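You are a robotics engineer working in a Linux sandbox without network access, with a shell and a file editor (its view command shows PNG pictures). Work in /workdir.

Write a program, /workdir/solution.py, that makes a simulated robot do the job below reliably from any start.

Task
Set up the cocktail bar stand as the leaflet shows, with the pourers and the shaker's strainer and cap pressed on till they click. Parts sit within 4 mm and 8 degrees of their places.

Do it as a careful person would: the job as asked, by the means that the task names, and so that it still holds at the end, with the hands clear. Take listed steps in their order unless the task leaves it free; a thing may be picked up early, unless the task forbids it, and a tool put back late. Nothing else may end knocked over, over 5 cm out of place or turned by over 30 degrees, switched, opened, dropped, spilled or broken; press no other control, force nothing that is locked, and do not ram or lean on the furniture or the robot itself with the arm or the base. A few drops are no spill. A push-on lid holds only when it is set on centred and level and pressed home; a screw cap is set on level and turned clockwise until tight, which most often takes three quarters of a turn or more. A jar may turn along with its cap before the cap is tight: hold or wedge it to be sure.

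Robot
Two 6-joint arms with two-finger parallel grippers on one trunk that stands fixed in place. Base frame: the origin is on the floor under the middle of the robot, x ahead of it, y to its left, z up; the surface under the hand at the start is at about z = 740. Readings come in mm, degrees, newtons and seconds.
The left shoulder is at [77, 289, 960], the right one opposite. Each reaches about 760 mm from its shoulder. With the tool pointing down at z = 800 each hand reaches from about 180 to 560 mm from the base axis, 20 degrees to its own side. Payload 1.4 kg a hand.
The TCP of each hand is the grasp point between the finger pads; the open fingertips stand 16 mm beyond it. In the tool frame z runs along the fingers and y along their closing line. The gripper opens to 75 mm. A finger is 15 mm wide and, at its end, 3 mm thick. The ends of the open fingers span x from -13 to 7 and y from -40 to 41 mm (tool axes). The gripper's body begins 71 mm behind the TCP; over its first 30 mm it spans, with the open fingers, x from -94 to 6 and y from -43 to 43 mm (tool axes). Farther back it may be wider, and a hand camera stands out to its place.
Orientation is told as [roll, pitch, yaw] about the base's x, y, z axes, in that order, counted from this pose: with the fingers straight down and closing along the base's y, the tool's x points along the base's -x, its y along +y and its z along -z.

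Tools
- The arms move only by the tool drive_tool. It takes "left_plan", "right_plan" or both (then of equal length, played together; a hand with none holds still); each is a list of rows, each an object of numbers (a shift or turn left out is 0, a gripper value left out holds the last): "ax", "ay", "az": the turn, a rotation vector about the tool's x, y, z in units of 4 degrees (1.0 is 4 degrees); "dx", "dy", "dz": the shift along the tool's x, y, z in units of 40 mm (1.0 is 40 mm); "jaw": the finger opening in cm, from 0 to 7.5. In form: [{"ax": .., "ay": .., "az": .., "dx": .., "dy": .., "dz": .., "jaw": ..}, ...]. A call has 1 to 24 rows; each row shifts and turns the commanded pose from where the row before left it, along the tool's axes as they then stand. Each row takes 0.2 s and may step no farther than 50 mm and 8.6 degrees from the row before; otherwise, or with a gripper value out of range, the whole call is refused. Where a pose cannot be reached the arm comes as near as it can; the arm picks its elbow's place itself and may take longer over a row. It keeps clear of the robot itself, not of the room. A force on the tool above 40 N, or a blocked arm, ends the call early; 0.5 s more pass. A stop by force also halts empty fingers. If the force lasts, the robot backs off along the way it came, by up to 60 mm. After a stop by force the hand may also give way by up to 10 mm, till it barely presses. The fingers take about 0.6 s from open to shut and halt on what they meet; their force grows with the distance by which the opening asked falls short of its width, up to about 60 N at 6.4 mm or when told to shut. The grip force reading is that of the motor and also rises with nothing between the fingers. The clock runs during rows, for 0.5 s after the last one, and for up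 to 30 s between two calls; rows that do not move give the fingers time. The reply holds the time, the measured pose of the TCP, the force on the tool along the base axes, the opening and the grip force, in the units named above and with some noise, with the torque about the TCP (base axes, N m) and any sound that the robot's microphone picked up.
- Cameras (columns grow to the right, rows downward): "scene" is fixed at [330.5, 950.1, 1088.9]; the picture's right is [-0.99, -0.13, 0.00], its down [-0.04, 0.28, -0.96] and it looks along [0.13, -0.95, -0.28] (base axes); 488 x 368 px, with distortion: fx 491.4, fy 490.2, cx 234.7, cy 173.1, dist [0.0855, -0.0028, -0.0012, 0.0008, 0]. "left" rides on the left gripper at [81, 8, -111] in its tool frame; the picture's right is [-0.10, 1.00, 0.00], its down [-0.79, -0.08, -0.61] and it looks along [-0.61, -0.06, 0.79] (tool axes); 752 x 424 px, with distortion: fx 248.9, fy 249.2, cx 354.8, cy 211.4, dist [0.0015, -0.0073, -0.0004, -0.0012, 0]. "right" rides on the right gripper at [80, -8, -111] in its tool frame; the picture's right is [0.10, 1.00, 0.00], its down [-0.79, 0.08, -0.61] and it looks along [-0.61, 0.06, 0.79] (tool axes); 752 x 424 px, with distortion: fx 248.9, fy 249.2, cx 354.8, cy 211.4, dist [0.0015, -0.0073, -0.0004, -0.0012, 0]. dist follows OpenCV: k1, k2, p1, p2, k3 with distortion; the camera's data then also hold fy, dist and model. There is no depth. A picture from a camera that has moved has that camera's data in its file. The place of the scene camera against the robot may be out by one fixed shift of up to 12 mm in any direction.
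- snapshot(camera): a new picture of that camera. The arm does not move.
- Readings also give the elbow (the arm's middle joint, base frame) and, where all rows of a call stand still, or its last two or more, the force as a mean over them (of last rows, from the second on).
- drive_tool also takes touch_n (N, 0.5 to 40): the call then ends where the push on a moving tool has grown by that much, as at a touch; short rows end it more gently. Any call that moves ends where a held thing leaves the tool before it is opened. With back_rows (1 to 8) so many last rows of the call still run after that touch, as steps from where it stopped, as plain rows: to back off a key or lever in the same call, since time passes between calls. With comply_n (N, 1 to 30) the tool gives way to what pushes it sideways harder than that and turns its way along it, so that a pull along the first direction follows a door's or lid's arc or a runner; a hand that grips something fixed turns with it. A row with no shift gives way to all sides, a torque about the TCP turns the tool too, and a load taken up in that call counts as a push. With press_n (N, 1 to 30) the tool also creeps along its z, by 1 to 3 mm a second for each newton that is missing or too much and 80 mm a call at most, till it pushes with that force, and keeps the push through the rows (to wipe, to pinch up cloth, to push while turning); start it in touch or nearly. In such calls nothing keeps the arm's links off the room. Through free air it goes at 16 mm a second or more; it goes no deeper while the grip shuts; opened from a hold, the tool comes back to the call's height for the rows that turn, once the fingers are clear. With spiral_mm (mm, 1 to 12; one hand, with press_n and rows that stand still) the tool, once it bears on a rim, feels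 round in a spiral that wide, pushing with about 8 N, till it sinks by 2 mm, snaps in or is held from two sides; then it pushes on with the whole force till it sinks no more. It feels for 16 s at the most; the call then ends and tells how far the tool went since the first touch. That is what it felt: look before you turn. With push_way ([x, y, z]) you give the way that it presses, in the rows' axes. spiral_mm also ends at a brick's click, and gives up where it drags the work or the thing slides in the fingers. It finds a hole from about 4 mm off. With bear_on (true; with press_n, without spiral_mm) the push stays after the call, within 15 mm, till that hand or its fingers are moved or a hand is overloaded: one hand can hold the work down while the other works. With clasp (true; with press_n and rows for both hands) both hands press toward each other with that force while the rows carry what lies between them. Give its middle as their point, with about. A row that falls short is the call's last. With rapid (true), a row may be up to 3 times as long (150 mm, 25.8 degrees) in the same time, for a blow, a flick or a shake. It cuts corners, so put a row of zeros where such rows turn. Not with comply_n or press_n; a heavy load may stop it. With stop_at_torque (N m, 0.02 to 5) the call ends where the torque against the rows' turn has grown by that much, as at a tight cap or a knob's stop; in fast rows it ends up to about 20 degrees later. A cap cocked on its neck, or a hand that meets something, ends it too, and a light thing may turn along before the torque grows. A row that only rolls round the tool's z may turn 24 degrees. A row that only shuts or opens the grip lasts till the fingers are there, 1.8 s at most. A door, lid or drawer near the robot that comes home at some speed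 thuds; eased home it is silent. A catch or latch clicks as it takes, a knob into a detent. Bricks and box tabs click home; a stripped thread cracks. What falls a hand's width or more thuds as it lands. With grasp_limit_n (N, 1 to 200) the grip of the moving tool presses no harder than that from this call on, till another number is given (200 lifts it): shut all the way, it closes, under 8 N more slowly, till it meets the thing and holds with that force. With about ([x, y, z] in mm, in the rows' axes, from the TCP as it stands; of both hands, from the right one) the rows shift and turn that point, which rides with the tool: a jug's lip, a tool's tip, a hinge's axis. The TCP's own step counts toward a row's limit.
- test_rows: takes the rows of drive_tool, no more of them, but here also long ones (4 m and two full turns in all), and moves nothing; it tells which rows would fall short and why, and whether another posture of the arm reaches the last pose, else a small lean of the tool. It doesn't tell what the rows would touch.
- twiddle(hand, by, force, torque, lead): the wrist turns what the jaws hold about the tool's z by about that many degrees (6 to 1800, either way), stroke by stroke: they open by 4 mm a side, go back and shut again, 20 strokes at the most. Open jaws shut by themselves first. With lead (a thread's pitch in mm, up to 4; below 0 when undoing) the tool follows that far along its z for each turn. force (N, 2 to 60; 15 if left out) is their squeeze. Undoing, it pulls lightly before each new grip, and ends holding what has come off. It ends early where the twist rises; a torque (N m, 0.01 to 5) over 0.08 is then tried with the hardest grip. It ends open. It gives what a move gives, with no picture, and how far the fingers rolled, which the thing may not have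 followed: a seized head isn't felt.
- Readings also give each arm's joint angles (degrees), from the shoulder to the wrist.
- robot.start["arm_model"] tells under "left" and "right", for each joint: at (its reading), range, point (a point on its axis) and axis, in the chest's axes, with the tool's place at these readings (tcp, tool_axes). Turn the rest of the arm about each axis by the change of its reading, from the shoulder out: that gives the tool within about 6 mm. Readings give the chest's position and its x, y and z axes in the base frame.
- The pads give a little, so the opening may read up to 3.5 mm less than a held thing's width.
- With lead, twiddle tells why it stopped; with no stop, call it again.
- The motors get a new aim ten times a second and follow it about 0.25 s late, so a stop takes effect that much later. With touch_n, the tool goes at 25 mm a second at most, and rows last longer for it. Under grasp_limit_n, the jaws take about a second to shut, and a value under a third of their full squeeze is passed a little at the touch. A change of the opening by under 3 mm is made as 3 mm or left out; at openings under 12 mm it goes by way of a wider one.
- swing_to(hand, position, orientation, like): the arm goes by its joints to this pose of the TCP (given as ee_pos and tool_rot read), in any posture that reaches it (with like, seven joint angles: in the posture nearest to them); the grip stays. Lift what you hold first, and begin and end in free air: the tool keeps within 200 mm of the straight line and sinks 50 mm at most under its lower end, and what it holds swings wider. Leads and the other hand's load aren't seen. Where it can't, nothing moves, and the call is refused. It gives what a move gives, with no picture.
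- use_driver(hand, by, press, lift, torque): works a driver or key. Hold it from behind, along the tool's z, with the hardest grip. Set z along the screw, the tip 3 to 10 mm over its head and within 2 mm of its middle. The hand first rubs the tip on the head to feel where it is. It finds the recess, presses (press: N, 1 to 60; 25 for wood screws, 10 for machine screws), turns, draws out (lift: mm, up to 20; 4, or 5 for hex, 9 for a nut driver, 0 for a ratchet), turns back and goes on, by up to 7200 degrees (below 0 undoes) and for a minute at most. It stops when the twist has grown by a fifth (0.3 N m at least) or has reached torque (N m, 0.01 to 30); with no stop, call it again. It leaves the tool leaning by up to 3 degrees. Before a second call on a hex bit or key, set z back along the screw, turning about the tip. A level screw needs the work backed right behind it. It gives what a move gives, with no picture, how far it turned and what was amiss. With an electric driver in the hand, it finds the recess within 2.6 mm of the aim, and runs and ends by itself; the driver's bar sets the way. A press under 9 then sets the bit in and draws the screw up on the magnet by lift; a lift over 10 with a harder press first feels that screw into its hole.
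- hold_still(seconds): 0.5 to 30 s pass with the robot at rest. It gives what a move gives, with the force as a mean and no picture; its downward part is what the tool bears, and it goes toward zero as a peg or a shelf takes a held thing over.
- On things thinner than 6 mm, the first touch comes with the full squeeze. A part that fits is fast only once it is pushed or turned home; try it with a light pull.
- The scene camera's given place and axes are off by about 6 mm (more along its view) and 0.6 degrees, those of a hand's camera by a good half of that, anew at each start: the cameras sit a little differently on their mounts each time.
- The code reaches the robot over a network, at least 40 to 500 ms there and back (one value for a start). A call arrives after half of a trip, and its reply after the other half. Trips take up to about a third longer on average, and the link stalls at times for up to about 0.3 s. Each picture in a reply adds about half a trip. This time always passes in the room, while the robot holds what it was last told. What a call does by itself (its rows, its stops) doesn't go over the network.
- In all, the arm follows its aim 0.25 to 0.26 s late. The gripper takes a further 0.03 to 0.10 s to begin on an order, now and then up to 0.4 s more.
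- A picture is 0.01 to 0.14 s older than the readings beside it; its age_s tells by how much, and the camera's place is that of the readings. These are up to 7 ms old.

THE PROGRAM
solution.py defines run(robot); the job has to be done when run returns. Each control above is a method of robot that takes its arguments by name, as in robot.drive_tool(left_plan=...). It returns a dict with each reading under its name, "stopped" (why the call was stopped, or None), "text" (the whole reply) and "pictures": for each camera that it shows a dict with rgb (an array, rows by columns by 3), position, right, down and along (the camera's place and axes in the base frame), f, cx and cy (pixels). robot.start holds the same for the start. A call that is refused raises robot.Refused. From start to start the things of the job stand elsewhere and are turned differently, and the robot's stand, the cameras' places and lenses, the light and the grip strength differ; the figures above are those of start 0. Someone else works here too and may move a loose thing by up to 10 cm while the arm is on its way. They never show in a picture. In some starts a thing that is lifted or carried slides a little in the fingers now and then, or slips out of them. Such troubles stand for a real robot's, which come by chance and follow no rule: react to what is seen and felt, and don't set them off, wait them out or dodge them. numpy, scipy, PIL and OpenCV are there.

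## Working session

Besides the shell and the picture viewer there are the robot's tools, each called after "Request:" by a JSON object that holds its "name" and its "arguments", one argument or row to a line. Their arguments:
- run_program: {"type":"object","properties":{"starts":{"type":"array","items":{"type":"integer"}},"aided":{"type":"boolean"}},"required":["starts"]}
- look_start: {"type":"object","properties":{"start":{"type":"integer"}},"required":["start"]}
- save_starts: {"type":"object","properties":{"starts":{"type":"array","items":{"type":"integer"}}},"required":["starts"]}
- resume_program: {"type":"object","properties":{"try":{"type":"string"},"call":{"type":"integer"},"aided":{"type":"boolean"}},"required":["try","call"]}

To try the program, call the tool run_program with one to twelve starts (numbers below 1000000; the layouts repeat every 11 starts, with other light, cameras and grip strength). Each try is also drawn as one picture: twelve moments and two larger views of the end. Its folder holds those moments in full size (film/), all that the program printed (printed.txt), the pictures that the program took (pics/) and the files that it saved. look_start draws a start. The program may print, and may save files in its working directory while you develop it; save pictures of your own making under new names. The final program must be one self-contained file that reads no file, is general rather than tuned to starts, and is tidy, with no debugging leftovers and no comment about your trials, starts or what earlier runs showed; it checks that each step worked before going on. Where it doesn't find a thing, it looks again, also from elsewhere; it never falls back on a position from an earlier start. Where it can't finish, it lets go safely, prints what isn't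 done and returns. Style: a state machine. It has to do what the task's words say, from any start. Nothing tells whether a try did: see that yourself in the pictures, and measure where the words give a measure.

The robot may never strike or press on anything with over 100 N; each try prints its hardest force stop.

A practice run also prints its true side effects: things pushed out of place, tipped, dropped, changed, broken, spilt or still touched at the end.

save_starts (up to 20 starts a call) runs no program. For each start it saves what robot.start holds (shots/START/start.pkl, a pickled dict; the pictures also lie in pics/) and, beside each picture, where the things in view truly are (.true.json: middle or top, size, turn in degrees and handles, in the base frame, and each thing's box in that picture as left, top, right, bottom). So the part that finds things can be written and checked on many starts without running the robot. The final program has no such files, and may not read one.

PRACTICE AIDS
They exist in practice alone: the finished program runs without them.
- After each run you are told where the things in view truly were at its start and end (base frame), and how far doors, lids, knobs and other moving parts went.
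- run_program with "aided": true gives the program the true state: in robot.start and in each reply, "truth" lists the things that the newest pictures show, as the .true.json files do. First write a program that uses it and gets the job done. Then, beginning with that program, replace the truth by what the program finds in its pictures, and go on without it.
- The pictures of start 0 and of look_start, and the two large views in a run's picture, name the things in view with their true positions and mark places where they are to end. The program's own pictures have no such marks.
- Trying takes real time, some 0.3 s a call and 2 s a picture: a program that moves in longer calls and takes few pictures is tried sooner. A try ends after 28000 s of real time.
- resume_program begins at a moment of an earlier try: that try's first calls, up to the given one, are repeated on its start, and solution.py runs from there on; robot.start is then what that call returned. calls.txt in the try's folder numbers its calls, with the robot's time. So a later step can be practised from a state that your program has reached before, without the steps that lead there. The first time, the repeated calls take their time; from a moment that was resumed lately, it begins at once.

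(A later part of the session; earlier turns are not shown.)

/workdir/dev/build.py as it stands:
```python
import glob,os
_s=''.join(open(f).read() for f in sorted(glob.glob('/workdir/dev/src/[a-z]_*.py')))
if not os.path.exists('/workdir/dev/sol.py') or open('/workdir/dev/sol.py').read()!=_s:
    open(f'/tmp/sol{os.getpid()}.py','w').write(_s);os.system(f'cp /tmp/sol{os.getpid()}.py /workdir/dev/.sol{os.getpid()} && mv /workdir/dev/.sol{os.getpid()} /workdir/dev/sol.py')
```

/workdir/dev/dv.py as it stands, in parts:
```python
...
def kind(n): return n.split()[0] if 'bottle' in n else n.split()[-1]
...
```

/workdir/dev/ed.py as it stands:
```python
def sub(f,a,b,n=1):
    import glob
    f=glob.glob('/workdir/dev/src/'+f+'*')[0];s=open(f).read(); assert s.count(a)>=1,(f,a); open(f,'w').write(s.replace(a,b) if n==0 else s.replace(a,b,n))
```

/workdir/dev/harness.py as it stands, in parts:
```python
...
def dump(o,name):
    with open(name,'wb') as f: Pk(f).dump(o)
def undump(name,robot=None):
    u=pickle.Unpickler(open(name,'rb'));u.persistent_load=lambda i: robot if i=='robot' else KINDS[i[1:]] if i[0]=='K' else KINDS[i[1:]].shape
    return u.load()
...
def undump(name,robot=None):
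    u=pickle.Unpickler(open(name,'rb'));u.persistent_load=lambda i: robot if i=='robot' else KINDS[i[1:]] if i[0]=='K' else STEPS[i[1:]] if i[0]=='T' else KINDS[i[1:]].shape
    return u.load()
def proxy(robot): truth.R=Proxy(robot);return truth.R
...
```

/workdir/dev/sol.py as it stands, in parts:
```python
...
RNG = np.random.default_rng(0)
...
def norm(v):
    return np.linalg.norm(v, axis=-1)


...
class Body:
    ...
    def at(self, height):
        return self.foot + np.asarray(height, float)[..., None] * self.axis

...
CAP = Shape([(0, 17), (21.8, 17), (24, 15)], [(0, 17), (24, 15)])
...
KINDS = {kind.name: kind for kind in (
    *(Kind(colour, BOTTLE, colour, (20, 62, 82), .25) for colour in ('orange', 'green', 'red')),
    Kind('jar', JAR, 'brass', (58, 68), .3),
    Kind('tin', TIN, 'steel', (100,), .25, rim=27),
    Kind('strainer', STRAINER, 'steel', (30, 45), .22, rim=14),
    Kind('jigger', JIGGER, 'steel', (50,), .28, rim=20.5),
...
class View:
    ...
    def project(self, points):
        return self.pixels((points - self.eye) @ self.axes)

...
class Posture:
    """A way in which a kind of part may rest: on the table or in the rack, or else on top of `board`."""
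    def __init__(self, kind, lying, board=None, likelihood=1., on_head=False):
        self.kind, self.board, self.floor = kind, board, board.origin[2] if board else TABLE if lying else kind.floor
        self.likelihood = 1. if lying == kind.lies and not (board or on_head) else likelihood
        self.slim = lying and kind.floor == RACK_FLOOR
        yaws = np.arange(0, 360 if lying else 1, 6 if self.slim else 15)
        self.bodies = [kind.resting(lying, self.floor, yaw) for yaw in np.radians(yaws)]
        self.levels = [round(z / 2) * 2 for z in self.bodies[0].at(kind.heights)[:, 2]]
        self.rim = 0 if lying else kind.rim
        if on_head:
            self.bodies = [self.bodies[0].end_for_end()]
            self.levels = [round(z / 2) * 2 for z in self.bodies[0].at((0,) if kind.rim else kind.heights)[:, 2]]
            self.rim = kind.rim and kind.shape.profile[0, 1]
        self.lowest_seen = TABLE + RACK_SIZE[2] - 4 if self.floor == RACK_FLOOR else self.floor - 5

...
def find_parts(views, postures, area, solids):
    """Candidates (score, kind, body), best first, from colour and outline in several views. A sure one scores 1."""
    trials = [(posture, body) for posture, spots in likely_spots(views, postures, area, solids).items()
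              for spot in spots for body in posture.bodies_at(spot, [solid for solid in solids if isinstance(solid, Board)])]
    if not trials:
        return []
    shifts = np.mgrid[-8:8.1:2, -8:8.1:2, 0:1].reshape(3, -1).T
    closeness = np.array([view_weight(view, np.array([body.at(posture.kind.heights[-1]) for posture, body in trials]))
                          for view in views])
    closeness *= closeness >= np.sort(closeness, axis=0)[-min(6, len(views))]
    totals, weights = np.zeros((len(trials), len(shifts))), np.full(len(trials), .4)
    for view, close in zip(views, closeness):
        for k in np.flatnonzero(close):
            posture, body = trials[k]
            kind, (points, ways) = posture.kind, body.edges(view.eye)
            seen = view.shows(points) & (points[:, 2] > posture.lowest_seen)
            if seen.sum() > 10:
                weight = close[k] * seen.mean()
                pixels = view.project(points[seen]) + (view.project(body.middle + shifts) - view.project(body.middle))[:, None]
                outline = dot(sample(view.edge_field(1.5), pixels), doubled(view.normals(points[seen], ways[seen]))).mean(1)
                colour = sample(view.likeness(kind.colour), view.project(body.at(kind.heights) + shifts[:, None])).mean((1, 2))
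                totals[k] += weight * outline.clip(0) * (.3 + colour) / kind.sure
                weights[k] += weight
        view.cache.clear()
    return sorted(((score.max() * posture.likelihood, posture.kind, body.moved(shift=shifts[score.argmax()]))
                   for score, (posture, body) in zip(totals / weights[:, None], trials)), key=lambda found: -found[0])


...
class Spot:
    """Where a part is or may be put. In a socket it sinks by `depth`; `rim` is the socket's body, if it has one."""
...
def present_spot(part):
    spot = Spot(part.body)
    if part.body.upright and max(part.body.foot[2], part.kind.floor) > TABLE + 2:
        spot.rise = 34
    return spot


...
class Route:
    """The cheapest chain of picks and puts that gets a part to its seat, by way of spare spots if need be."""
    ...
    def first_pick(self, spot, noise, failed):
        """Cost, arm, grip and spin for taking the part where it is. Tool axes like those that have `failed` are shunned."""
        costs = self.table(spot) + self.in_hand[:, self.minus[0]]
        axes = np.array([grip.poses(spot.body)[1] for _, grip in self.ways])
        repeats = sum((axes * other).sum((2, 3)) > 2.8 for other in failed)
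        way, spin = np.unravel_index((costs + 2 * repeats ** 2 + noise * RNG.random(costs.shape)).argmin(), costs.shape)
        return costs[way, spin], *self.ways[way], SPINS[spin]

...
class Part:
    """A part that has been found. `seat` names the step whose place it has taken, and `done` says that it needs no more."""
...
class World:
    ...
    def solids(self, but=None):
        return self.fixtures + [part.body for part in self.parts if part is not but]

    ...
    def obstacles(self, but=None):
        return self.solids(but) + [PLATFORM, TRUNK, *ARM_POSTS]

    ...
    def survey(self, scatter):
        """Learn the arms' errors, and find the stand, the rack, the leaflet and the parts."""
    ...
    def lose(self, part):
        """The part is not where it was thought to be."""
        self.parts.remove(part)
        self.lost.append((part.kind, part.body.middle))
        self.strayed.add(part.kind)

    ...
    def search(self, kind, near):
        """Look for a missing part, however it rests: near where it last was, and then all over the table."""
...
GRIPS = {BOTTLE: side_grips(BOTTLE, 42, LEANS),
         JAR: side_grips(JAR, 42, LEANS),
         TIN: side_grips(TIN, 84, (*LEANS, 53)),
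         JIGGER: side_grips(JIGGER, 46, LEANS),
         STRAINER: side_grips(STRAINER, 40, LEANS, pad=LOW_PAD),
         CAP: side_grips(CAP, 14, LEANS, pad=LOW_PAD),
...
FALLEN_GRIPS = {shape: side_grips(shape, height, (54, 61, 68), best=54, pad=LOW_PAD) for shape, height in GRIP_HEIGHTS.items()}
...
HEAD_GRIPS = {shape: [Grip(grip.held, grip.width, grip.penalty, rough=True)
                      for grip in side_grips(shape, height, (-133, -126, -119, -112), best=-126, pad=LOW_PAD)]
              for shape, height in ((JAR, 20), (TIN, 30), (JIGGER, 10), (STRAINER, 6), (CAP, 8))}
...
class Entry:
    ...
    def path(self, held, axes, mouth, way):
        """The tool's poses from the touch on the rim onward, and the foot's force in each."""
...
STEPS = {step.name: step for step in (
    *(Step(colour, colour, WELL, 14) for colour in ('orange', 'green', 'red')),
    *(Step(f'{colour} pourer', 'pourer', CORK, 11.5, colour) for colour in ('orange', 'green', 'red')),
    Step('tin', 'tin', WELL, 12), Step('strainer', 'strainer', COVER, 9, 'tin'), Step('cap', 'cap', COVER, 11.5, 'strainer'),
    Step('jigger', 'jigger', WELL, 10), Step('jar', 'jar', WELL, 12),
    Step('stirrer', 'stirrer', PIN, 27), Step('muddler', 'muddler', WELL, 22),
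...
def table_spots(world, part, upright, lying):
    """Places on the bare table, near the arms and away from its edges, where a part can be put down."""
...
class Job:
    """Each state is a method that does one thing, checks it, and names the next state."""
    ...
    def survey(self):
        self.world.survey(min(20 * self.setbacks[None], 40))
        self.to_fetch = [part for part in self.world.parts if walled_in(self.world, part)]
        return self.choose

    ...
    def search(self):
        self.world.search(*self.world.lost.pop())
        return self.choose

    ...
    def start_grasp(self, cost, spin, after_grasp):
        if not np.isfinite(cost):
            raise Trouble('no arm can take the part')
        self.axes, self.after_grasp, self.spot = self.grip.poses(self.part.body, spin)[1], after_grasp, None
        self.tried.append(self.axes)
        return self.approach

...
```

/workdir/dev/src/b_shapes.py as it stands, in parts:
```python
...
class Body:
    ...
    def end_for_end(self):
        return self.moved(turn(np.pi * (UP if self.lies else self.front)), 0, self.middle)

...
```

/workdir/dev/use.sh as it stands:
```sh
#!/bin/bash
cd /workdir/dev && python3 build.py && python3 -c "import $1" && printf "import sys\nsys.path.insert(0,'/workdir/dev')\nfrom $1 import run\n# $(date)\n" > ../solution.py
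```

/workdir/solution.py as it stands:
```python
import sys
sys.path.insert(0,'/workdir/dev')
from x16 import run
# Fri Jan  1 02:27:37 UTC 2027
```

```bash
cd /workdir/dev; cat > /tmp/e3.py <<'E'
from ed import sub
sub('e', """        self.levels = [round(z / 2) * 2 for z in self.bodies[0].at(kind.heights)[:, 2]]
        self.rim = 0 if lying else kind.rim
        if on_head:
            self.bodies = [self.bodies[0].end_for_end()]
            self.levels = [round(z / 2) * 2 for z in self.bodies[0].at((0,) if kind.rim else kind.heights)[:, 2]]
            self.rim = kind.rim and kind.shape.profile[0, 1]
""", """        self.bodies = [body.end_for_end() for body in self.bodies] if on_head else self.bodies
        self.heights, self.rim = kind.heights, 0 if lying else kind.rim
        if on_head and kind.rim:
            self.heights, self.rim = (0,), kind.shape.profile[0, 1]
        self.levels = [round(z / 2) * 2 for z in self.bodies[0].at(self.heights)[:, 2]]
""")
sub('e', "body.at(posture.kind.heights[-1]) for posture", "body.at(posture.heights[-1]) for posture")
sub('e', "view.project(body.at(kind.heights) + shifts[:, None])", "view.project(body.at(posture.heights) + shifts[:, None])")
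E
./py /tmp/e3.py; python3 build.py; ls ../runs/056_start307/views | grep search | head -30 | tr '\n' ' '; ls ../runs/056_start307/cps | tr '\n' ' '; cat > t41.py <<'E'
from harness import *
import glob
sol.say=lambda *a:0
for run,nm in (('056_start307','jigger'),('056_start306','jigger'),('056_start306','cap'),('056_start308','tin'),('056_start308','cap')):
    fs=sorted(glob.glob(f'/workdir/runs/{run}/views/*search_{nm}.pkl'))[:5];V=[undump(f) for f in fs]
    cps=sorted(int(os.path.basename(f)[:-4]) for f in glob.glob(f'/workdir/runs/{run}/cps/*'))
    n,(job,st)=undump(f'/workdir/runs/{run}/cps/{max(c for c in cps if c<=V[0].call)}.pkl');w=job.world;kind=KINDS[nm]
    P=[Posture(kind,l,None,.9) for l in (False,True)]+[Posture(kind,False,None,.9,True)]
    C=find_parts(V,P,V[0].area,w.solids())
    print(run,nm);[print('  ',round(s,2),b.middle,b.axis) for s,k,b in C[:4]]
E
./py t41.py
```

```text
052_search_jigger.pkl 053_search_jigger.pkl 054_search_jigger.pkl 055_search_jigger.pkl 056_search_jigger.pkl 088_search_jar.pkl 089_search_jar.pkl 090_search_jar.pkl 091_search_jar.pkl 092_search_jar.pkl 099_search_jar.pkl 100_search_jar.pkl 101_search_jar.pkl 102_search_jar.pkl 103_search_jar.pkl 104_search_jar.pkl 105_search_jar.pkl 112_search_jar.pkl 113_search_jar.pkl 114_search_jar.pkl 115_search_jar.pkl 116_search_jar.pkl 117_search_jar.pkl 118_search_jar.pkl 119_search_jar.pkl 120_search_jar.pkl 121_search_jar.pkl 122_search_jar.pkl 123_search_jar.pkl 124_search_jar.pkl 105.pkl 137.pkl 164.pkl 199.pkl 218.pkl 246.pkl 289.pkl 321.pkl 358.pkl 391.pkl 474.pkl 516.pkl 545.pkl 597.pkl 056_start307 jigger
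   0.96 [343.2 541.8 764.9] [-0. -0. -1.]
   0.5 [337.2 537.8 764.9] [0. 0. 1.]
   0.31 [191.7 706.4 758.3] [-0.5 -0.9  0.1]
   0.27 [168.2 492.8 758.3] [1.  0.  0.1]
056_start306 jigger
   0.87 [293.3 542.4 764.9] [-0. -0. -1.]
   0.4 [287.3 543.4 764.9] [0. 0. 1.]
   0.24 [170.3 628.4 758.3] [-0.  -1.   0.1]
   0.23 [295.7 546.9 758.3] [0.9 0.5 0.1]
056_start306 cap
   1.95 [ 293.9 -177.3  752. ] [-0. -0. -1.]
   1.73 [ 293.9 -177.3  752. ] [0. 0. 1.]
   0.83 [ 294.4 -175.8  757. ] [ 0.7 -0.7  0. ]
   0.79 [ 294.9 -175.9  757. ] [ 0.5 -0.9  0. ]
056_start308 tin
   1.57 [244.4 132.6 789.8] [-0. -0. -1.]
   0.99 [247.4 132.6 789.8] [0. 0. 1.]
   0.24 [343.4 149.5 765.8] [0. 1. 0.]
   0.22 [280.4 145.6 789.8] [-0. -0. -1.]
056_start308 cap
   1.65 [ 260.  -131.7  752. ] [-0. -0. -1.]
   1.52 [ 260.  -131.7  752. ] [0. 0. 1.]
   0.66 [ 260.  -130.3  757. ] [ 0.5 -0.9  0. ]
   0.62 [ 258.9 -131.1  757. ] [ 0.3 -1.   0. ]
```

```bash
cd /workdir/dev; cat > x17.py <<'E'
"""how well the ends of a part are told apart"""
from harness import *
import harness
def run(robot):
    R=proxy(robot);job=Job(R);job.survey();w=job.world;log=[]
    c0=sol.confirm
    def confirm(views,kind,body,solids):
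        s,b=c0(views,kind,body,solids);log.append((s,b,views));return s,b
    sol.confirm=confirm
    def test(nm,times):
        kind=KINDS[nm]
        for _ in range(times):
            ps=[p for p in w.parts if p.kind is kind]
            if not ps: print('RES',nm,'missing');return
            p=ps[0];was=p.body;w.lose(p);log.clear();w.search(kind,w.lost.pop()[1]+RNG.uniform(-50,50,3)*[1,1,0])
            L=[(s,b,v) for s,b,v in log if norm(b.middle-was.middle)<25]
            right=max([s for s,b,v in L if b.axis@was.axis>.7],default=0);wrong=max([s for s,b,v in L if b.axis@was.axis<-.7],default=0)
            other=max([s for s,b,v in L if abs(b.axis@was.axis)<.7],default=0)
            print('RES',nm,'upright' if was.upright else 'lying' if was.lies else 'head',round(right,2),round(wrong,2),round(other,2))
            if L and nm=='cap':
                os.makedirs('ends',exist_ok=True);V=[copy.copy(v) for v in L[0][2]]
                for v in V: v.cache={}
                dump((V,was,w.solids(([q for q in w.parts if q.kind is kind] or [None])[0])),f'ends/{R.n}.pkl')
            ps=[p for p in w.parts if p.kind is kind]
            if not ps: w.parts.append(Part(kind,was))
            elif ps[0].body.axis@was.axis<.7: ps[0].body=was
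    test('cap',2);test('jigger',1);test('tin',1)
    job.step=STEPS['cap']
    for _ in range(4):
        p=[p for p in w.parts if p.kind.name=='cap'][0];sh=CAP
        if p.body.on_head: break
        ups=table_spots(w,p,True,False);goal=Spot(min(ups,key=lambda s:norm(s.body.foot-p.body.foot)).body.end_for_end())
        job.route=Route(w.arms,GRIPS[sh]+FALLEN_GRIPS[sh]+HEAD_GRIPS[sh],[goal]+table_spots(w,p,False,True),w.obstacles(p))
        cost,job.arm,job.grip,spin=job.route.first_pick(present_spot(p),0,job.tried);job.part=p
        try:
            state=job.start_grasp(cost,spin,job.lift)
            while state.__name__!='choose': state=state()
        except Trouble as e: print('TROUBLE',e);break
        test('cap',2)
    print('.'*2400)
E
./use.sh x17; rm -rf ../runs/056*/views
```

```text
(no output)
```

Request:
{"name": "run_program", "arguments": {
  "starts": [300,301,302,303,304]
}}

```text
start 300: the program crashed; ended at 103 s after 67 calls; force stops 0; side effects: none; picture: runs/057_start300/film.png
truly, at the start (base frame, mm): orange bitters bottle middle [393.0, 351.0, 787.0], turned 3.0 degrees; green bitters bottle middle [200.0, 181.0, 787.0], turned -129.0 degrees; red bitters bottle middle [560.0, 339.0, 787.0], turned -73.0 degrees; olive pick middle [445.0, -367.0, 789.0], turned -100.0 degrees; olive pick middle [437.0, -410.0, 789.0], turned -100.0 degrees; olive pick middle [524.0, -226.0, 789.0], turned -100.0 degrees; olive pick middle [514.0, -271.0, 789.0], turned -100.0 degrees; steel stirrer middle [507.0, -332.0, 819.0], turned -100.0 degrees; wooden muddler middle [493.0, -398.0, 815.0], turned -100.0 degrees; olive jar middle [287.0, -44.0, 774.0], turned -32.0 degrees; steel jigger middle [392.0, 291.0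, 765.0], turned -176.0 degrees; shaker tin middle [244.0, -221.0, 790.0], turned -120.0 degrees; brass pourer middle [619.0, -443.0, 750.0], turned -124.0 degrees; brass pourer middle [557.0, -98.0, 750.0], turned -24.0 degrees; brass pourer middle [327.0, -151.0, 750.0], turned 180.0 degrees; shaker strainer middle [649.0, -310.0, 762.0], turned 164.0 degrees
truly, at the end (base frame, mm): orange bitters bottle middle [393.0, 351.0, 787.0], turned 3.0 degrees; green bitters bottle middle [200.0, 181.0, 787.0], turned -129.0 degrees; red bitters bottle middle [560.0, 339.0, 787.0], turned -73.0 degrees; olive pick middle [445.0, -367.0, 789.0], turned -100.0 degrees; olive pick middle [437.0, -410.0, 789.0], turned -100.0 degrees; olive pick middle [524.0, -226.0, 789.0], turned -100.0 degrees; olive pick middle [514.0, -271.0, 789.0], turned -100.0 degrees; steel stirrer middle [507.0, -332.0, 819.0], turned -100.0 degrees; wooden muddler middle [493.0, -398.0, 815.0], turned -100.0 degrees; olive jar middle [287.0, -44.0, 774.0], turned -32.0 degrees; steel jigger middle [392.0, 291.0, 765.0], turned -176.0 degrees; shaker tin middle [244.0, -221.0, 790.0], turned -120.0 degrees; brass pourer middle [619.0, -443.0, 750.0], turned -124.0 degrees; brass pourer middle [557.0, -98.0, 750.0], turned -24.0 degrees; brass pourer middle [327.0, -151.0, 750.0], turned 180.0 degrees; shaker strainer middle [649.0, -310.0, 762.0], turned 164.0 degrees
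Traceback (most recent call last):
  File "/workdir/dev/x17.py", line 5, in run
    R=proxy(robot);job=Job(R);job.survey();w=job.world;log=[]
                              ~~~~~~~~~~^^
  File "/workdir/dev/sol.py", line 2173, in survey
    self.world.survey(min(20 * self.setbacks[None], 40))
    ~~~~~~~~~~~~~~~~~^^^^^^^^^^^^^^^^^^^^^^^^^^^^^^^^^^^
  File "/workdir/dev/sol.py", line 1765, in survey
    self.find([Posture(kind, kind.lies) for kind in KINDS.values()], views + more, self.area, 1.5, .33)
    ~~~~~~~~~^^^^^^^^^^^^^^^^^^^^^^^^^^^^^^^^^^^^^^^^^^^^^^^^^^^^^^^^^^^^^^^^^^^^^^^^^^^^^^^^^^^^^^^^^^
  File "/workdir/dev/sol.py", line 1827, in find
    say('  candidate', kind.name, body.middle, body.axis, round(score, 2), truth(kind, body))  #dbg
                                                                           ~~~~~^^^^^^^^^^^^
  File "/workdir/dev/harness.py", line 49, in truth
    L=[t for t in truth.R.last_truth or [] if tkind(t['name'])==kind.name]
                  ^^^^^^^^^^^^^^^^^^^^^^^^
TypeError: 'function' object is not iterable

start 301: the program crashed; ended at 108 s after 67 calls; force stops 0; side effects: none; picture: runs/057_start301/film.png
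truly, at the start (base frame, mm): orange bitters bottle middle [427.0, 520.0, 787.0], turned -104.0 degrees; green bitters bottle middle [507.0, 527.0, 787.0], turned 113.0 degrees; red bitters bottle middle [405.0, 371.0, 787.0], turned 85.0 degrees; olive pick middle [462.0, -247.0, 789.0], turned -93.0 degrees; olive pick middle [460.0, -291.0, 789.0], turned -93.0 degrees; olive pick middle [523.0, -98.0, 789.0], turned -93.0 degrees; olive pick middle [519.0, -143.0, 789.0], turned -93.0 degrees; steel stirrer middle [519.0, -205.0, 819.0], turned -93.0 degrees; wooden muddler middle [514.0, -272.0, 815.0], turned -93.0 degrees; olive jar middle [325.0, 481.0, 774.0], turned -80.0 degrees; steel jigger middle [536.0, 354.0, 765.0], turned 171.0 degrees; shaker tin middle [204.0, -236.0, 790.0], turned 161.0 degrees; brass pourer middle [606.0, 120.0, 750.0], turned 52.0 degrees; brass pourer middle [308.0, 95.0, 750.0], turned -106.0 degrees; brass pourer middle [385.0, -39.0, 750.0], turned 66.0 degrees; shaker strainer middle [600.0, -115.0, 762.0], turned -104.0 degrees
truly, at the end (base frame, mm): orange bitters bottle middle [427.0, 520.0, 787.0], turned -104.0 degrees; green bitters bottle middle [507.0, 527.0, 787.0], turned 113.0 degrees; red bitters bottle middle [405.0, 371.0, 787.0], turned 85.0 degrees; olive pick middle [462.0, -247.0, 789.0], turned -93.0 degrees; olive pick middle [460.0, -291.0, 789.0], turned -93.0 degrees; olive pick middle [523.0, -98.0, 789.0], turned -93.0 degrees; olive pick middle [519.0, -143.0, 789.0], turned -93.0 degrees; steel stirrer middle [519.0, -205.0, 819.0], turned -93.0 degrees; wooden muddler middle [514.0, -272.0, 815.0], turned -93.0 degrees; olive jar middle [325.0, 481.0, 774.0], turned -80.0 degrees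; steel jigger middle [536.0, 354.0, 765.0], turned 171.0 degrees; shaker tin middle [204.0, -236.0, 790.0], turned 161.0 degrees; brass pourer middle [606.0, 120.0, 750.0], turned 52.0 degrees; brass pourer middle [308.0, 95.0, 750.0], turned -106.0 degrees; brass pourer middle [385.0, -39.0, 750.0], turned 66.0 degrees; shaker strainer middle [600.0, -115.0, 762.0], turned -104.0 degrees
Traceback (most recent call last):
  File "/workdir/dev/x17.py", line 5, in run
    R=proxy(robot);job=Job(R);job.survey();w=job.world;log=[]
                              ~~~~~~~~~~^^
  File "/workdir/dev/sol.py", line 2173, in survey
    self.world.survey(min(20 * self.setbacks[None], 40))
    ~~~~~~~~~~~~~~~~~^^^^^^^^^^^^^^^^^^^^^^^^^^^^^^^^^^^
  File "/workdir/dev/sol.py", line 1765, in survey
    self.find([Posture(kind, kind.lies) for kind in KINDS.values()], views + more, self.area, 1.5, .33)
    ~~~~~~~~~^^^^^^^^^^^^^^^^^^^^^^^^^^^^^^^^^^^^^^^^^^^^^^^^^^^^^^^^^^^^^^^^^^^^^^^^^^^^^^^^^^^^^^^^^^
  File "/workdir/dev/sol.py", line 1827, in find
    say('  candidate', kind.name, body.middle, body.axis, round(score, 2), truth(kind, body))  #dbg
                                                                           ~~~~~^^^^^^^^^^^^
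  File "/workdir/dev/harness.py", line 49, in truth
    L=[t for t in truth.R.last_truth or [] if tkind(t['name'])==kind.name]
                  ^^^^^^^^^^^^^^^^^^^^^^^^
TypeError: 'function' object is not iterable

start 302: the program crashed; ended at 106 s after 67 calls; force stops 0; side effects: none; picture: runs/057_start302/film.png
truly, at the start (base frame, mm): orange bitters bottle middle [570.0, 417.0, 787.0], turned 128.0 degrees; green bitters bottle middle [617.0, 310.0, 787.0], turned -66.0 degrees; red bitters bottle middle [245.0, 432.0, 787.0], turned -77.0 degrees; olive pick middle [540.0, -225.0, 789.0], turned -88.0 degrees; olive pick middle [541.0, -269.0, 789.0], turned -88.0 degrees; olive pick middle [590.0, -71.0, 789.0], turned -88.0 degrees; olive pick middle [589.0, -117.0, 789.0], turned -88.0 degrees; steel stirrer middle [594.0, -179.0, 819.0], turned -88.0 degrees; wooden muddler middle [594.0, -246.0, 815.0], turned -88.0 degrees; olive jar middle [352.0, 392.0, 774.0], turned -126.0 degrees; steel jigger middle [341.0, 123.0, 765.0], turned 110.0 degrees; shaker tin middle [336.0, 29.0, 790.0], turned -84.0 degrees; brass pourer middle [452.0, -334.0, 750.0], turned -156.0 degrees; brass pourer middle [496.0, -228.0, 750.0], turned 179.0 degrees; brass pourer middle [501.0, -54.0, 750.0], turned 48.0 degrees; shaker strainer middle [378.0, -61.0, 762.0], turned -4.0 degrees
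truly, at the end (base frame, mm): orange bitters bottle middle [570.0, 417.0, 787.0], turned 128.0 degrees; green bitters bottle middle [617.0, 310.0, 787.0], turned -66.0 degrees; red bitters bottle middle [245.0, 432.0, 787.0], turned -77.0 degrees; olive pick middle [540.0, -225.0, 789.0], turned -88.0 degrees; olive pick middle [541.0, -269.0, 789.0], turned -88.0 degrees; olive pick middle [590.0, -71.0, 789.0], turned -88.0 degrees; olive pick middle [589.0, -117.0, 789.0], turned -88.0 degrees; steel stirrer middle [594.0, -179.0, 819.0], turned -88.0 degrees; wooden muddler middle [594.0, -246.0, 815.0], turned -88.0 degrees; olive jar middle [352.0, 392.0, 774.0], turned -126.0 degrees; steel jigger middle [341.0, 123.0, 765.0], turned 110.0 degrees; shaker tin middle [336.0, 29.0, 790.0], turned -84.0 degrees; brass pourer middle [452.0, -334.0, 750.0], turned -156.0 degrees; brass pourer middle [496.0, -228.0, 750.0], turned 179.0 degrees; brass pourer middle [501.0, -54.0, 750.0], turned 48.0 degrees; shaker strainer middle [378.0, -61.0, 762.0], turned -4.0 degrees
Traceback (most recent call last):
  File "/workdir/dev/x17.py", line 5, in run
    R=proxy(robot);job=Job(R);job.survey();w=job.world;log=[]
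                              ~~~~~~~~~~^^
  File "/workdir/dev/sol.py", line 2173, in survey
    self.world.survey(min(20 * self.setbacks[None], 40))
    ~~~~~~~~~~~~~~~~~^^^^^^^^^^^^^^^^^^^^^^^^^^^^^^^^^^^
  File "/workdir/dev/sol.py", line 1765, in survey
    self.find([Posture(kind, kind.lies) for kind in KINDS.values()], views + more, self.area, 1.5, .33)
    ~~~~~~~~~^^^^^^^^^^^^^^^^^^^^^^^^^^^^^^^^^^^^^^^^^^^^^^^^^^^^^^^^^^^^^^^^^^^^^^^^^^^^^^^^^^^^^^^^^^
  File "/workdir/dev/sol.py", line 1827, in find
    say('  candidate', kind.name, body.middle, body.axis, round(score, 2), truth(kind, body))  #dbg
                                                                           ~~~~~^^^^^^^^^^^^
  File "/workdir/dev/harness.py", line 49, in truth
    L=[t for t in truth.R.last_truth or [] if tkind(t['name'])==kind.name]
                  ^^^^^^^^^^^^^^^^^^^^^^^^
TypeError: 'function' object is not iterable

start 303: the program crashed; ended at 97 s after 67 calls; force stops 0; side effects: none; picture: runs/057_start303/film.png
truly, at the start (base frame, mm): orange bitters bottle middle [416.0, 266.0, 787.0], turned 174.0 degrees; green bitters bottle middle [720.0, 388.0, 787.0], turned -112.0 degrees; red bitters bottle middle [473.0, 367.0, 787.0], turned 150.0 degrees; olive pick middle [528.0, -338.0, 789.0], turned -81.0 degrees; olive pick middle [535.0, -381.0, 789.0], turned -81.0 degrees; olive pick middle [558.0, -179.0, 789.0], turned -81.0 degrees; olive pick middle [562.0, -225.0, 789.0], turned -81.0 degrees; steel stirrer middle [576.0, -285.0, 819.0], turned -81.0 degrees; wooden muddler middle [584.0, -352.0, 815.0], turned -81.0 degrees; olive jar middle [429.0, 548.0, 774.0], turned 95.0 degrees; steel jigger middle [580.0, 309.0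, 765.0], turned 160.0 degrees; shaker tin middle [290.0, -429.0, 790.0], turned 140.0 degrees; brass pourer middle [631.0, -46.0, 750.0], turned -174.0 degrees; brass pourer middle [663.0, -291.0, 750.0], turned 13.0 degrees; brass pourer middle [344.0, -313.0, 750.0], turned 140.0 degrees; shaker strainer middle [417.0, -173.0, 762.0], turned -179.0 degrees
truly, at the end (base frame, mm): orange bitters bottle middle [416.0, 266.0, 787.0], turned 174.0 degrees; green bitters bottle middle [720.0, 388.0, 787.0], turned -112.0 degrees; red bitters bottle middle [473.0, 367.0, 787.0], turned 150.0 degrees; olive pick middle [528.0, -338.0, 789.0], turned -81.0 degrees; olive pick middle [535.0, -381.0, 789.0], turned -81.0 degrees; olive pick middle [558.0, -179.0, 789.0], turned -81.0 degrees; olive pick middle [562.0, -225.0, 789.0], turned -81.0 degrees; steel stirrer middle [576.0, -285.0, 819.0], turned -81.0 degrees; wooden muddler middle [584.0, -352.0, 815.0], turned -81.0 degrees; olive jar middle [429.0, 548.0, 774.0], turned 95.0 degrees; steel jigger middle [580.0, 309.0, 765.0], turned 160.0 degrees; shaker tin middle [290.0, -429.0, 790.0], turned 140.0 degrees; brass pourer middle [631.0, -46.0, 750.0], turned -174.0 degrees; brass pourer middle [663.0, -291.0, 750.0], turned 13.0 degrees; brass pourer middle [344.0, -313.0, 750.0], turned 140.0 degrees; shaker strainer middle [417.0, -173.0, 762.0], turned -179.0 degrees
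Traceback (most recent call last):
  File "/workdir/dev/x17.py", line 5, in run
    R=proxy(robot);job=Job(R);job.survey();w=job.world;log=[]
                              ~~~~~~~~~~^^
  File "/workdir/dev/sol.py", line 2173, in survey
    self.world.survey(min(20 * self.setbacks[None], 40))
    ~~~~~~~~~~~~~~~~~^^^^^^^^^^^^^^^^^^^^^^^^^^^^^^^^^^^
  File "/workdir/dev/sol.py", line 1765, in survey
    self.find([Posture(kind, kind.lies) for kind in KINDS.values()], views + more, self.area, 1.5, .33)
    ~~~~~~~~~^^^^^^^^^^^^^^^^^^^^^^^^^^^^^^^^^^^^^^^^^^^^^^^^^^^^^^^^^^^^^^^^^^^^^^^^^^^^^^^^^^^^^^^^^^
  File "/workdir/dev/sol.py", line 1827, in find
    say('  candidate', kind.name, body.middle, body.axis, round(score, 2), truth(kind, body))  #dbg
                                                                           ~~~~~^^^^^^^^^^^^
  File "/workdir/dev/harness.py", line 49, in truth
    L=[t for t in truth.R.last_truth or [] if tkind(t['name'])==kind.name]
                  ^^^^^^^^^^^^^^^^^^^^^^^^
TypeError: 'function' object is not iterable

start 304: the program crashed; ended at 99 s after 67 calls; force stops 0; side effects: none; picture: runs/057_start304/film.png
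truly, at the start (base frame, mm): orange bitters bottle middle [357.0, -38.0, 787.0], turned 77.0 degrees; green bitters bottle middle [454.0, 409.0, 787.0], turned -166.0 degrees; red bitters bottle middle [493.0, 290.0, 787.0], turned 93.0 degrees; olive pick middle [579.0, -303.0, 789.0], turned -95.0 degrees; olive pick middle [575.0, -347.0, 789.0], turned -95.0 degrees; olive pick middle [646.0, -156.0, 789.0], turned -95.0 degrees; olive pick middle [639.0, -201.0, 789.0], turned -95.0 degrees; steel stirrer middle [638.0, -264.0, 819.0], turned -95.0 degrees; wooden muddler middle [630.0, -330.0, 815.0], turned -95.0 degrees; olive jar middle [300.0, 66.0, 774.0], turned -106.0 degrees; steel jigger middle [316.0, 365.0, 765.0], turned -80.0 degrees; shaker tin middle [638.0, 0.0, 790.0], turned -155.0 degrees; brass pourer middle [380.0, -357.0, 750.0], turned -73.0 degrees; brass pourer middle [657.0, -378.0, 750.0], turned 39.0 degrees; brass pourer middle [463.0, -415.0, 750.0], turned 110.0 degrees; shaker strainer middle [366.0, -191.0, 762.0], turned 172.0 degrees
truly, at the end (base frame, mm): orange bitters bottle middle [357.0, -38.0, 787.0], turned 77.0 degrees; green bitters bottle middle [454.0, 409.0, 787.0], turned -166.0 degrees; red bitters bottle middle [493.0, 290.0, 787.0], turned 93.0 degrees; olive pick middle [579.0, -303.0, 789.0], turned -95.0 degrees; olive pick middle [575.0, -347.0, 789.0], turned -95.0 degrees; olive pick middle [646.0, -156.0, 789.0], turned -95.0 degrees; olive pick middle [639.0, -201.0, 789.0], turned -95.0 degrees; steel stirrer middle [638.0, -264.0, 819.0], turned -95.0 degrees; wooden muddler middle [630.0, -330.0, 815.0], turned -95.0 degrees; olive jar middle [300.0, 66.0, 774.0], turned -106.0 degrees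; steel jigger middle [316.0, 365.0, 765.0], turned -80.0 degrees; shaker tin middle [638.0, 0.0, 790.0], turned -155.0 degrees; brass pourer middle [380.0, -357.0, 750.0], turned -73.0 degrees; brass pourer middle [657.0, -378.0, 750.0], turned 39.0 degrees; brass pourer middle [463.0, -415.0, 750.0], turned 110.0 degrees; shaker strainer middle [366.0, -191.0, 762.0], turned 172.0 degrees
Traceback (most recent call last):
  File "/workdir/dev/x17.py", line 5, in run
    R=proxy(robot);job=Job(R);job.survey();w=job.world;log=[]
                              ~~~~~~~~~~^^
  File "/workdir/dev/sol.py", line 2173, in survey
    self.world.survey(min(20 * self.setbacks[None], 40))
    ~~~~~~~~~~~~~~~~~^^^^^^^^^^^^^^^^^^^^^^^^^^^^^^^^^^^
  File "/workdir/dev/sol.py", line 1765, in survey
    self.find([Posture(kind, kind.lies) for kind in KINDS.values()], views + more, self.area, 1.5, .33)
    ~~~~~~~~~^^^^^^^^^^^^^^^^^^^^^^^^^^^^^^^^^^^^^^^^^^^^^^^^^^^^^^^^^^^^^^^^^^^^^^^^^^^^^^^^^^^^^^^^^^
  File "/workdir/dev/sol.py", line 1827, in find
    say('  candidate', kind.name, body.middle, body.axis, round(score, 2), truth(kind, body))  #dbg
                                                                           ~~~~~^^^^^^^^^^^^
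  File "/workdir/dev/harness.py", line 49, in truth
    L=[t for t in truth.R.last_truth or [] if tkind(t['name'])==kind.name]
                  ^^^^^^^^^^^^^^^^^^^^^^^^
TypeError: 'function' object is not iterable
```

Request:
{"name": "run_program", "arguments": {
  "starts": [300,301,302,303],
  "aided": true
}}

```text
start 300: the program ran to its end; ended at 747 s after 349 calls; force stops 0; side effects: none; picture: runs/058_start300/film.png
truly, at the start (base frame, mm): orange bitters bottle middle [393.0, 351.0, 787.0], turned 3.0 degrees; green bitters bottle middle [200.0, 181.0, 787.0], turned -129.0 degrees; red bitters bottle middle [560.0, 339.0, 787.0], turned -73.0 degrees; olive pick middle [445.0, -367.0, 789.0], turned -100.0 degrees; olive pick middle [437.0, -410.0, 789.0], turned -100.0 degrees; olive pick middle [524.0, -226.0, 789.0], turned -100.0 degrees; olive pick middle [514.0, -271.0, 789.0], turned -100.0 degrees; steel stirrer middle [507.0, -332.0, 819.0], turned -100.0 degrees; wooden muddler middle [493.0, -398.0, 815.0], turned -100.0 degrees; olive jar middle [287.0, -44.0, 774.0], turned -32.0 degrees; steel jigger middle [392.0, 291.0, 765.0], turned -176.0 degrees; shaker tin middle [244.0, -221.0, 790.0], turned -120.0 degrees; brass pourer middle [619.0, -443.0, 750.0], turned -124.0 degrees; brass pourer middle [557.0, -98.0, 750.0], turned -24.0 degrees; brass pourer middle [327.0, -151.0, 750.0], turned 180.0 degrees; shaker strainer middle [649.0, -310.0, 762.0], turned 164.0 degrees
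truly, at the end (base frame, mm): orange bitters bottle middle [393.0, 351.0, 787.0], turned 3.0 degrees; green bitters bottle middle [200.0, 181.0, 787.0], turned -129.0 degrees; red bitters bottle middle [560.0, 339.0, 787.0], turned -73.0 degrees; olive pick middle [445.0, -367.0, 789.0], turned -100.0 degrees; olive pick middle [437.0, -410.0, 789.0], turned -100.0 degrees; olive pick middle [524.0, -226.0, 789.0], turned -100.0 degrees; olive pick middle [514.0, -271.0, 789.0], turned -100.0 degrees; steel stirrer middle [507.0, -332.0, 819.0], turned -100.0 degrees; wooden muddler middle [493.0, -398.0, 815.0], turned -100.0 degrees; olive jar middle [287.0, -44.0, 774.0], turned -32.0 degrees; steel jigger middle [392.0, 291.0, 765.0], turned -176.0 degrees; shaker tin middle [244.0, -221.0, 790.0], turned -120.0 degrees; brass pourer middle [619.0, -443.0, 750.0], turned -124.0 degrees; brass pourer middle [557.0, -98.0, 750.0], turned -24.0 degrees; brass pourer middle [327.0, -151.0, 750.0], turned 180.0 degrees; shaker strainer middle [649.0, -310.0, 762.0], turned 164.0 degrees
-0. -0. -1.] 1.97 
  confirmed 1.14 [ 313.4 -446.   752.1] [ 0.  0. -1.] 
RES cap head 1.14 0.91 0
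................................................................................................................................................................................................................................................................................................................................................................................................................................................................................................................................................................................................................................................................................................................................................................................................................................................................................................................................................................................................................................................................................................................................................................................................................................................................................................................................................................................................................................................................................................................................................................................................................................................................................................................................................................................................................................................................................................................................................................................................................................................................................................................................................................................................................................................................................................................................................................................................................................................................................................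

start 301: the program ran to its end; ended at 811 s after 347 calls; force stops 0; side effects: none; picture: runs/058_start301/film.png
truly, at the start (base frame, mm): orange bitters bottle middle [427.0, 520.0, 787.0], turned -104.0 degrees; green bitters bottle middle [507.0, 527.0, 787.0], turned 113.0 degrees; red bitters bottle middle [405.0, 371.0, 787.0], turned 85.0 degrees; olive pick middle [462.0, -247.0, 789.0], turned -93.0 degrees; olive pick middle [460.0, -291.0, 789.0], turned -93.0 degrees; olive pick middle [523.0, -98.0, 789.0], turned -93.0 degrees; olive pick middle [519.0, -143.0, 789.0], turned -93.0 degrees; steel stirrer middle [519.0, -205.0, 819.0], turned -93.0 degrees; wooden muddler middle [514.0, -272.0, 815.0], turned -93.0 degrees; olive jar middle [325.0, 481.0, 774.0], turned -80.0 degrees; steel jigger middle [536.0, 354.0, 765.0], turned 171.0 degrees; shaker tin middle [204.0, -236.0, 790.0], turned 161.0 degrees; brass pourer middle [606.0, 120.0, 750.0], turned 52.0 degrees; brass pourer middle [308.0, 95.0, 750.0], turned -106.0 degrees; brass pourer middle [385.0, -39.0, 750.0], turned 66.0 degrees; shaker strainer middle [600.0, -115.0, 762.0], turned -104.0 degrees
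truly, at the end (base frame, mm): orange bitters bottle middle [427.0, 520.0, 787.0], turned -104.0 degrees; green bitters bottle middle [507.0, 527.0, 787.0], turned 113.0 degrees; red bitters bottle middle [405.0, 371.0, 787.0], turned 85.0 degrees; olive pick middle [462.0, -247.0, 789.0], turned -93.0 degrees; olive pick middle [460.0, -291.0, 789.0], turned -93.0 degrees; olive pick middle [523.0, -98.0, 789.0], turned -93.0 degrees; olive pick middle [519.0, -143.0, 789.0], turned -93.0 degrees; steel stirrer middle [519.0, -205.0, 819.0], turned -93.0 degrees; wooden muddler middle [514.0, -272.0, 815.0], turned -93.0 degrees; olive jar middle [325.0, 481.0, 774.0], turned -80.0 degrees; steel jigger middle [536.0, 354.0, 765.0], turned 171.0 degrees; shaker tin middle [204.0, -236.0, 790.0], turned 161.0 degrees; brass pourer middle [606.0, 120.0, 750.0], turned 52.0 degrees; brass pourer middle [385.0, -39.0, 750.0], turned 66.0 degrees; shaker strainer middle [600.0, -115.0, 762.0], turned -104.0 degrees; shaker cap middle [246.0, 589.0, 752.0], turned -154.0 degrees
2. ] [-0. -0. -1.] 1.66 
  confirmed 1.0 [241.3 591.3 751.1] [ 0.  0. -1.] 
RES cap head 1.0 0.7 0
.....................................................................................................................................................................................................................................................................................................................................................................................................................................................................................................................................................................................................................................................................................................................................................................................................................................................................................................................................................................................................................................................................................................................................................................................................................................................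...........................................................................................................................................................................................................................................................................................................................................................................................................................................................................................................................................................................................................................................................................................................................................................................................................................................................................................................................................................................................................................................................................................................................................................................................................................................

start 302: the program ran to its end; ended at 780 s after 352 calls; force stops 0; side effects: none; picture: runs/058_start302/film.png
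truly, at the start (base frame, mm): orange bitters bottle middle [570.0, 417.0, 787.0], turned 128.0 degrees; green bitters bottle middle [617.0, 310.0, 787.0], turned -66.0 degrees; red bitters bottle middle [245.0, 432.0, 787.0], turned -77.0 degrees; olive pick middle [540.0, -225.0, 789.0], turned -88.0 degrees; olive pick middle [541.0, -269.0, 789.0], turned -88.0 degrees; olive pick middle [590.0, -71.0, 789.0], turned -88.0 degrees; olive pick middle [589.0, -117.0, 789.0], turned -88.0 degrees; steel stirrer middle [594.0, -179.0, 819.0], turned -88.0 degrees; wooden muddler middle [594.0, -246.0, 815.0], turned -88.0 degrees; olive jar middle [352.0, 392.0, 774.0], turned -126.0 degrees; steel jigger middle [341.0, 123.0, 765.0], turned 110.0 degrees; shaker tin middle [336.0, 29.0, 790.0], turned -84.0 degrees; brass pourer middle [452.0, -334.0, 750.0], turned -156.0 degrees; brass pourer middle [496.0, -228.0, 750.0], turned 179.0 degrees; brass pourer middle [501.0, -54.0, 750.0], turned 48.0 degrees; shaker strainer middle [378.0, -61.0, 762.0], turned -4.0 degrees
truly, at the end (base frame, mm): orange bitters bottle middle [570.0, 417.0, 787.0], turned 128.0 degrees; green bitters bottle middle [617.0, 310.0, 787.0], turned -66.0 degrees; red bitters bottle middle [245.0, 432.0, 787.0], turned -77.0 degrees; olive pick middle [540.0, -225.0, 789.0], turned -88.0 degrees; olive pick middle [541.0, -269.0, 789.0], turned -88.0 degrees; olive pick middle [590.0, -71.0, 789.0], turned -88.0 degrees; olive pick middle [589.0, -117.0, 789.0], turned -88.0 degrees; steel stirrer middle [594.0, -179.0, 819.0], turned -88.0 degrees; wooden muddler middle [594.0, -246.0, 815.0], turned -88.0 degrees; olive jar middle [414.0, 432.0, 774.0], turned -127.0 degrees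; steel jigger middle [341.0, 123.0, 765.0], turned 110.0 degrees; shaker tin middle [336.0, 29.0, 790.0], turned -84.0 degrees; brass pourer middle [452.0, -334.0, 750.0], turned -156.0 degrees; brass pourer middle [496.0, -228.0, 750.0], turned 179.0 degrees; brass pourer middle [501.0, -54.0, 750.0], turned 48.0 degrees; shaker strainer middle [378.0, -61.0, 762.0], turned -4.0 degrees
] [-0. -0. -1.] 2.05 
  confirmed 0.98 [290.4 554.4 752.7] [-0.  0. -1.] 
RES cap head 0.98 0.72 0
.....................................................................................................................................................................................................................................................................................................................................................................................................................................................................................................................................................................................................................................................................................................................................................................................................................................................................................................................................................................................................................................................................................................................................................................................................................................................................................................................................................................................................................................................................................................................................................................................................................................................................................................................................................................................................................................................................................................................................................................................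...........................................................................................................................................................................................................................................................................................................................................................................................................................................................................................................

start 303: the program ran to its end; ended at 543 s after 262 calls; force stops 0; side effects: none; picture: runs/058_start303/film.png
truly, at the start (base frame, mm): orange bitters bottle middle [416.0, 266.0, 787.0], turned 174.0 degrees; green bitters bottle middle [720.0, 388.0, 787.0], turned -112.0 degrees; red bitters bottle middle [473.0, 367.0, 787.0], turned 150.0 degrees; olive pick middle [528.0, -338.0, 789.0], turned -81.0 degrees; olive pick middle [535.0, -381.0, 789.0], turned -81.0 degrees; olive pick middle [558.0, -179.0, 789.0], turned -81.0 degrees; olive pick middle [562.0, -225.0, 789.0], turned -81.0 degrees; steel stirrer middle [576.0, -285.0, 819.0], turned -81.0 degrees; wooden muddler middle [584.0, -352.0, 815.0], turned -81.0 degrees; olive jar middle [429.0, 548.0, 774.0], turned 95.0 degrees; steel jigger middle [580.0, 309.0, 765.0], turned 160.0 degrees; shaker tin middle [290.0, -429.0, 790.0], turned 140.0 degrees; brass pourer middle [631.0, -46.0, 750.0], turned -174.0 degrees; brass pourer middle [663.0, -291.0, 750.0], turned 13.0 degrees; brass pourer middle [344.0, -313.0, 750.0], turned 140.0 degrees; shaker strainer middle [417.0, -173.0, 762.0], turned -179.0 degrees
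truly, at the end (base frame, mm): orange bitters bottle middle [416.0, 266.0, 787.0], turned 174.0 degrees; green bitters bottle middle [720.0, 388.0, 787.0], turned -112.0 degrees; red bitters bottle middle [473.0, 367.0, 787.0], turned 150.0 degrees; olive pick middle [528.0, -338.0, 789.0], turned -81.0 degrees; olive pick middle [535.0, -381.0, 789.0], turned -81.0 degrees; olive pick middle [558.0, -179.0, 789.0], turned -81.0 degrees; olive pick middle [562.0, -225.0, 789.0], turned -81.0 degrees; steel stirrer middle [576.0, -285.0, 819.0], turned -81.0 degrees; wooden muddler middle [584.0, -352.0, 815.0], turned -81.0 degrees; olive jar middle [429.0, 548.0, 774.0], turned 95.0 degrees; steel jigger middle [580.0, 309.0, 765.0], turned 160.0 degrees; shaker tin middle [290.0, -429.0, 790.0], turned 140.0 degrees; brass pourer middle [631.0, -46.0, 750.0], turned -174.0 degrees; brass pourer middle [663.0, -291.0, 750.0], turned 13.0 degrees; brass pourer middle [344.0, -313.0, 750.0], turned 140.0 degrees; shaker strainer middle [417.0, -173.0, 762.0], turned -179.0 degrees
ed in row 11 (left hand): the held thing left the tool; the commanded pose is now the measured one
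................................................................................................................................................................................................................................................................................................................................................................................................................................................................................................................................................................................................................................................................................................................................................................................................................................................................................................................................................................................................................................................................................................................................................................................................................................................................................................................................................................................................................................................................................................................................................................................................................................................................................................................................................................................................................................................................................................................................................................................................................................................................................................................................................................................................................................................................................................................................................................................................................................................................................................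
```

```bash
cd /workdir; rm -rf runs/057*/views runs/058*/views; for s in 300 301 302 303; do echo "== $s"; grep "^RES\|TROUBLE\|Error" runs/058_start$s/printed.txt | cut -c1-100; done
```

```text
== 300
RES cap upright 0.97 0.9 0
RES cap upright 1.0 0.92 0
RES jigger upright 1.0 0.55 0
RES tin upright 1.05 0.68 0
RES cap lying 0.72 0.69 0.61
RES cap lying 0.81 0.72 0.71
RES cap head 1.14 0.87 0
RES cap head 1.14 0.91 0
== 301
RES cap upright 0.94 0.93 0
RES cap upright 0.92 0.92 0
RES jigger upright 0.96 0.52 0
RES tin upright 1.11 0.8 0
RES cap lying 0.78 0.65 0.4
RES cap lying 0.74 0.64 0.45
RES cap head 0.97 0.71 0
RES cap head 1.0 0.7 0
== 302
RES cap upright 0.85 0.76 0
RES cap upright 0.95 0.8 0
RES jigger upright 0.98 0.4 0
RES tin upright 1.1 0.82 0
RES cap lying 0.69 0.55 0.49
RES cap lying 0.67 0.55 0.51
RES cap head 1.06 0.8 0
RES cap head 0.98 0.72 0
== 303
RES cap upright 0.92 0.79 0
RES cap upright 0.87 0.77 0
RES jigger upright 0.91 0.44 0
RES tin upright 1.08 0.69 0
RES cap lying 0.86 0.81 0.57
RES cap lying 0.73 0.63 0.54
TROUBLE stopped in row 11 (left hand): the held thing left the tool; the commanded pose is now the m
```

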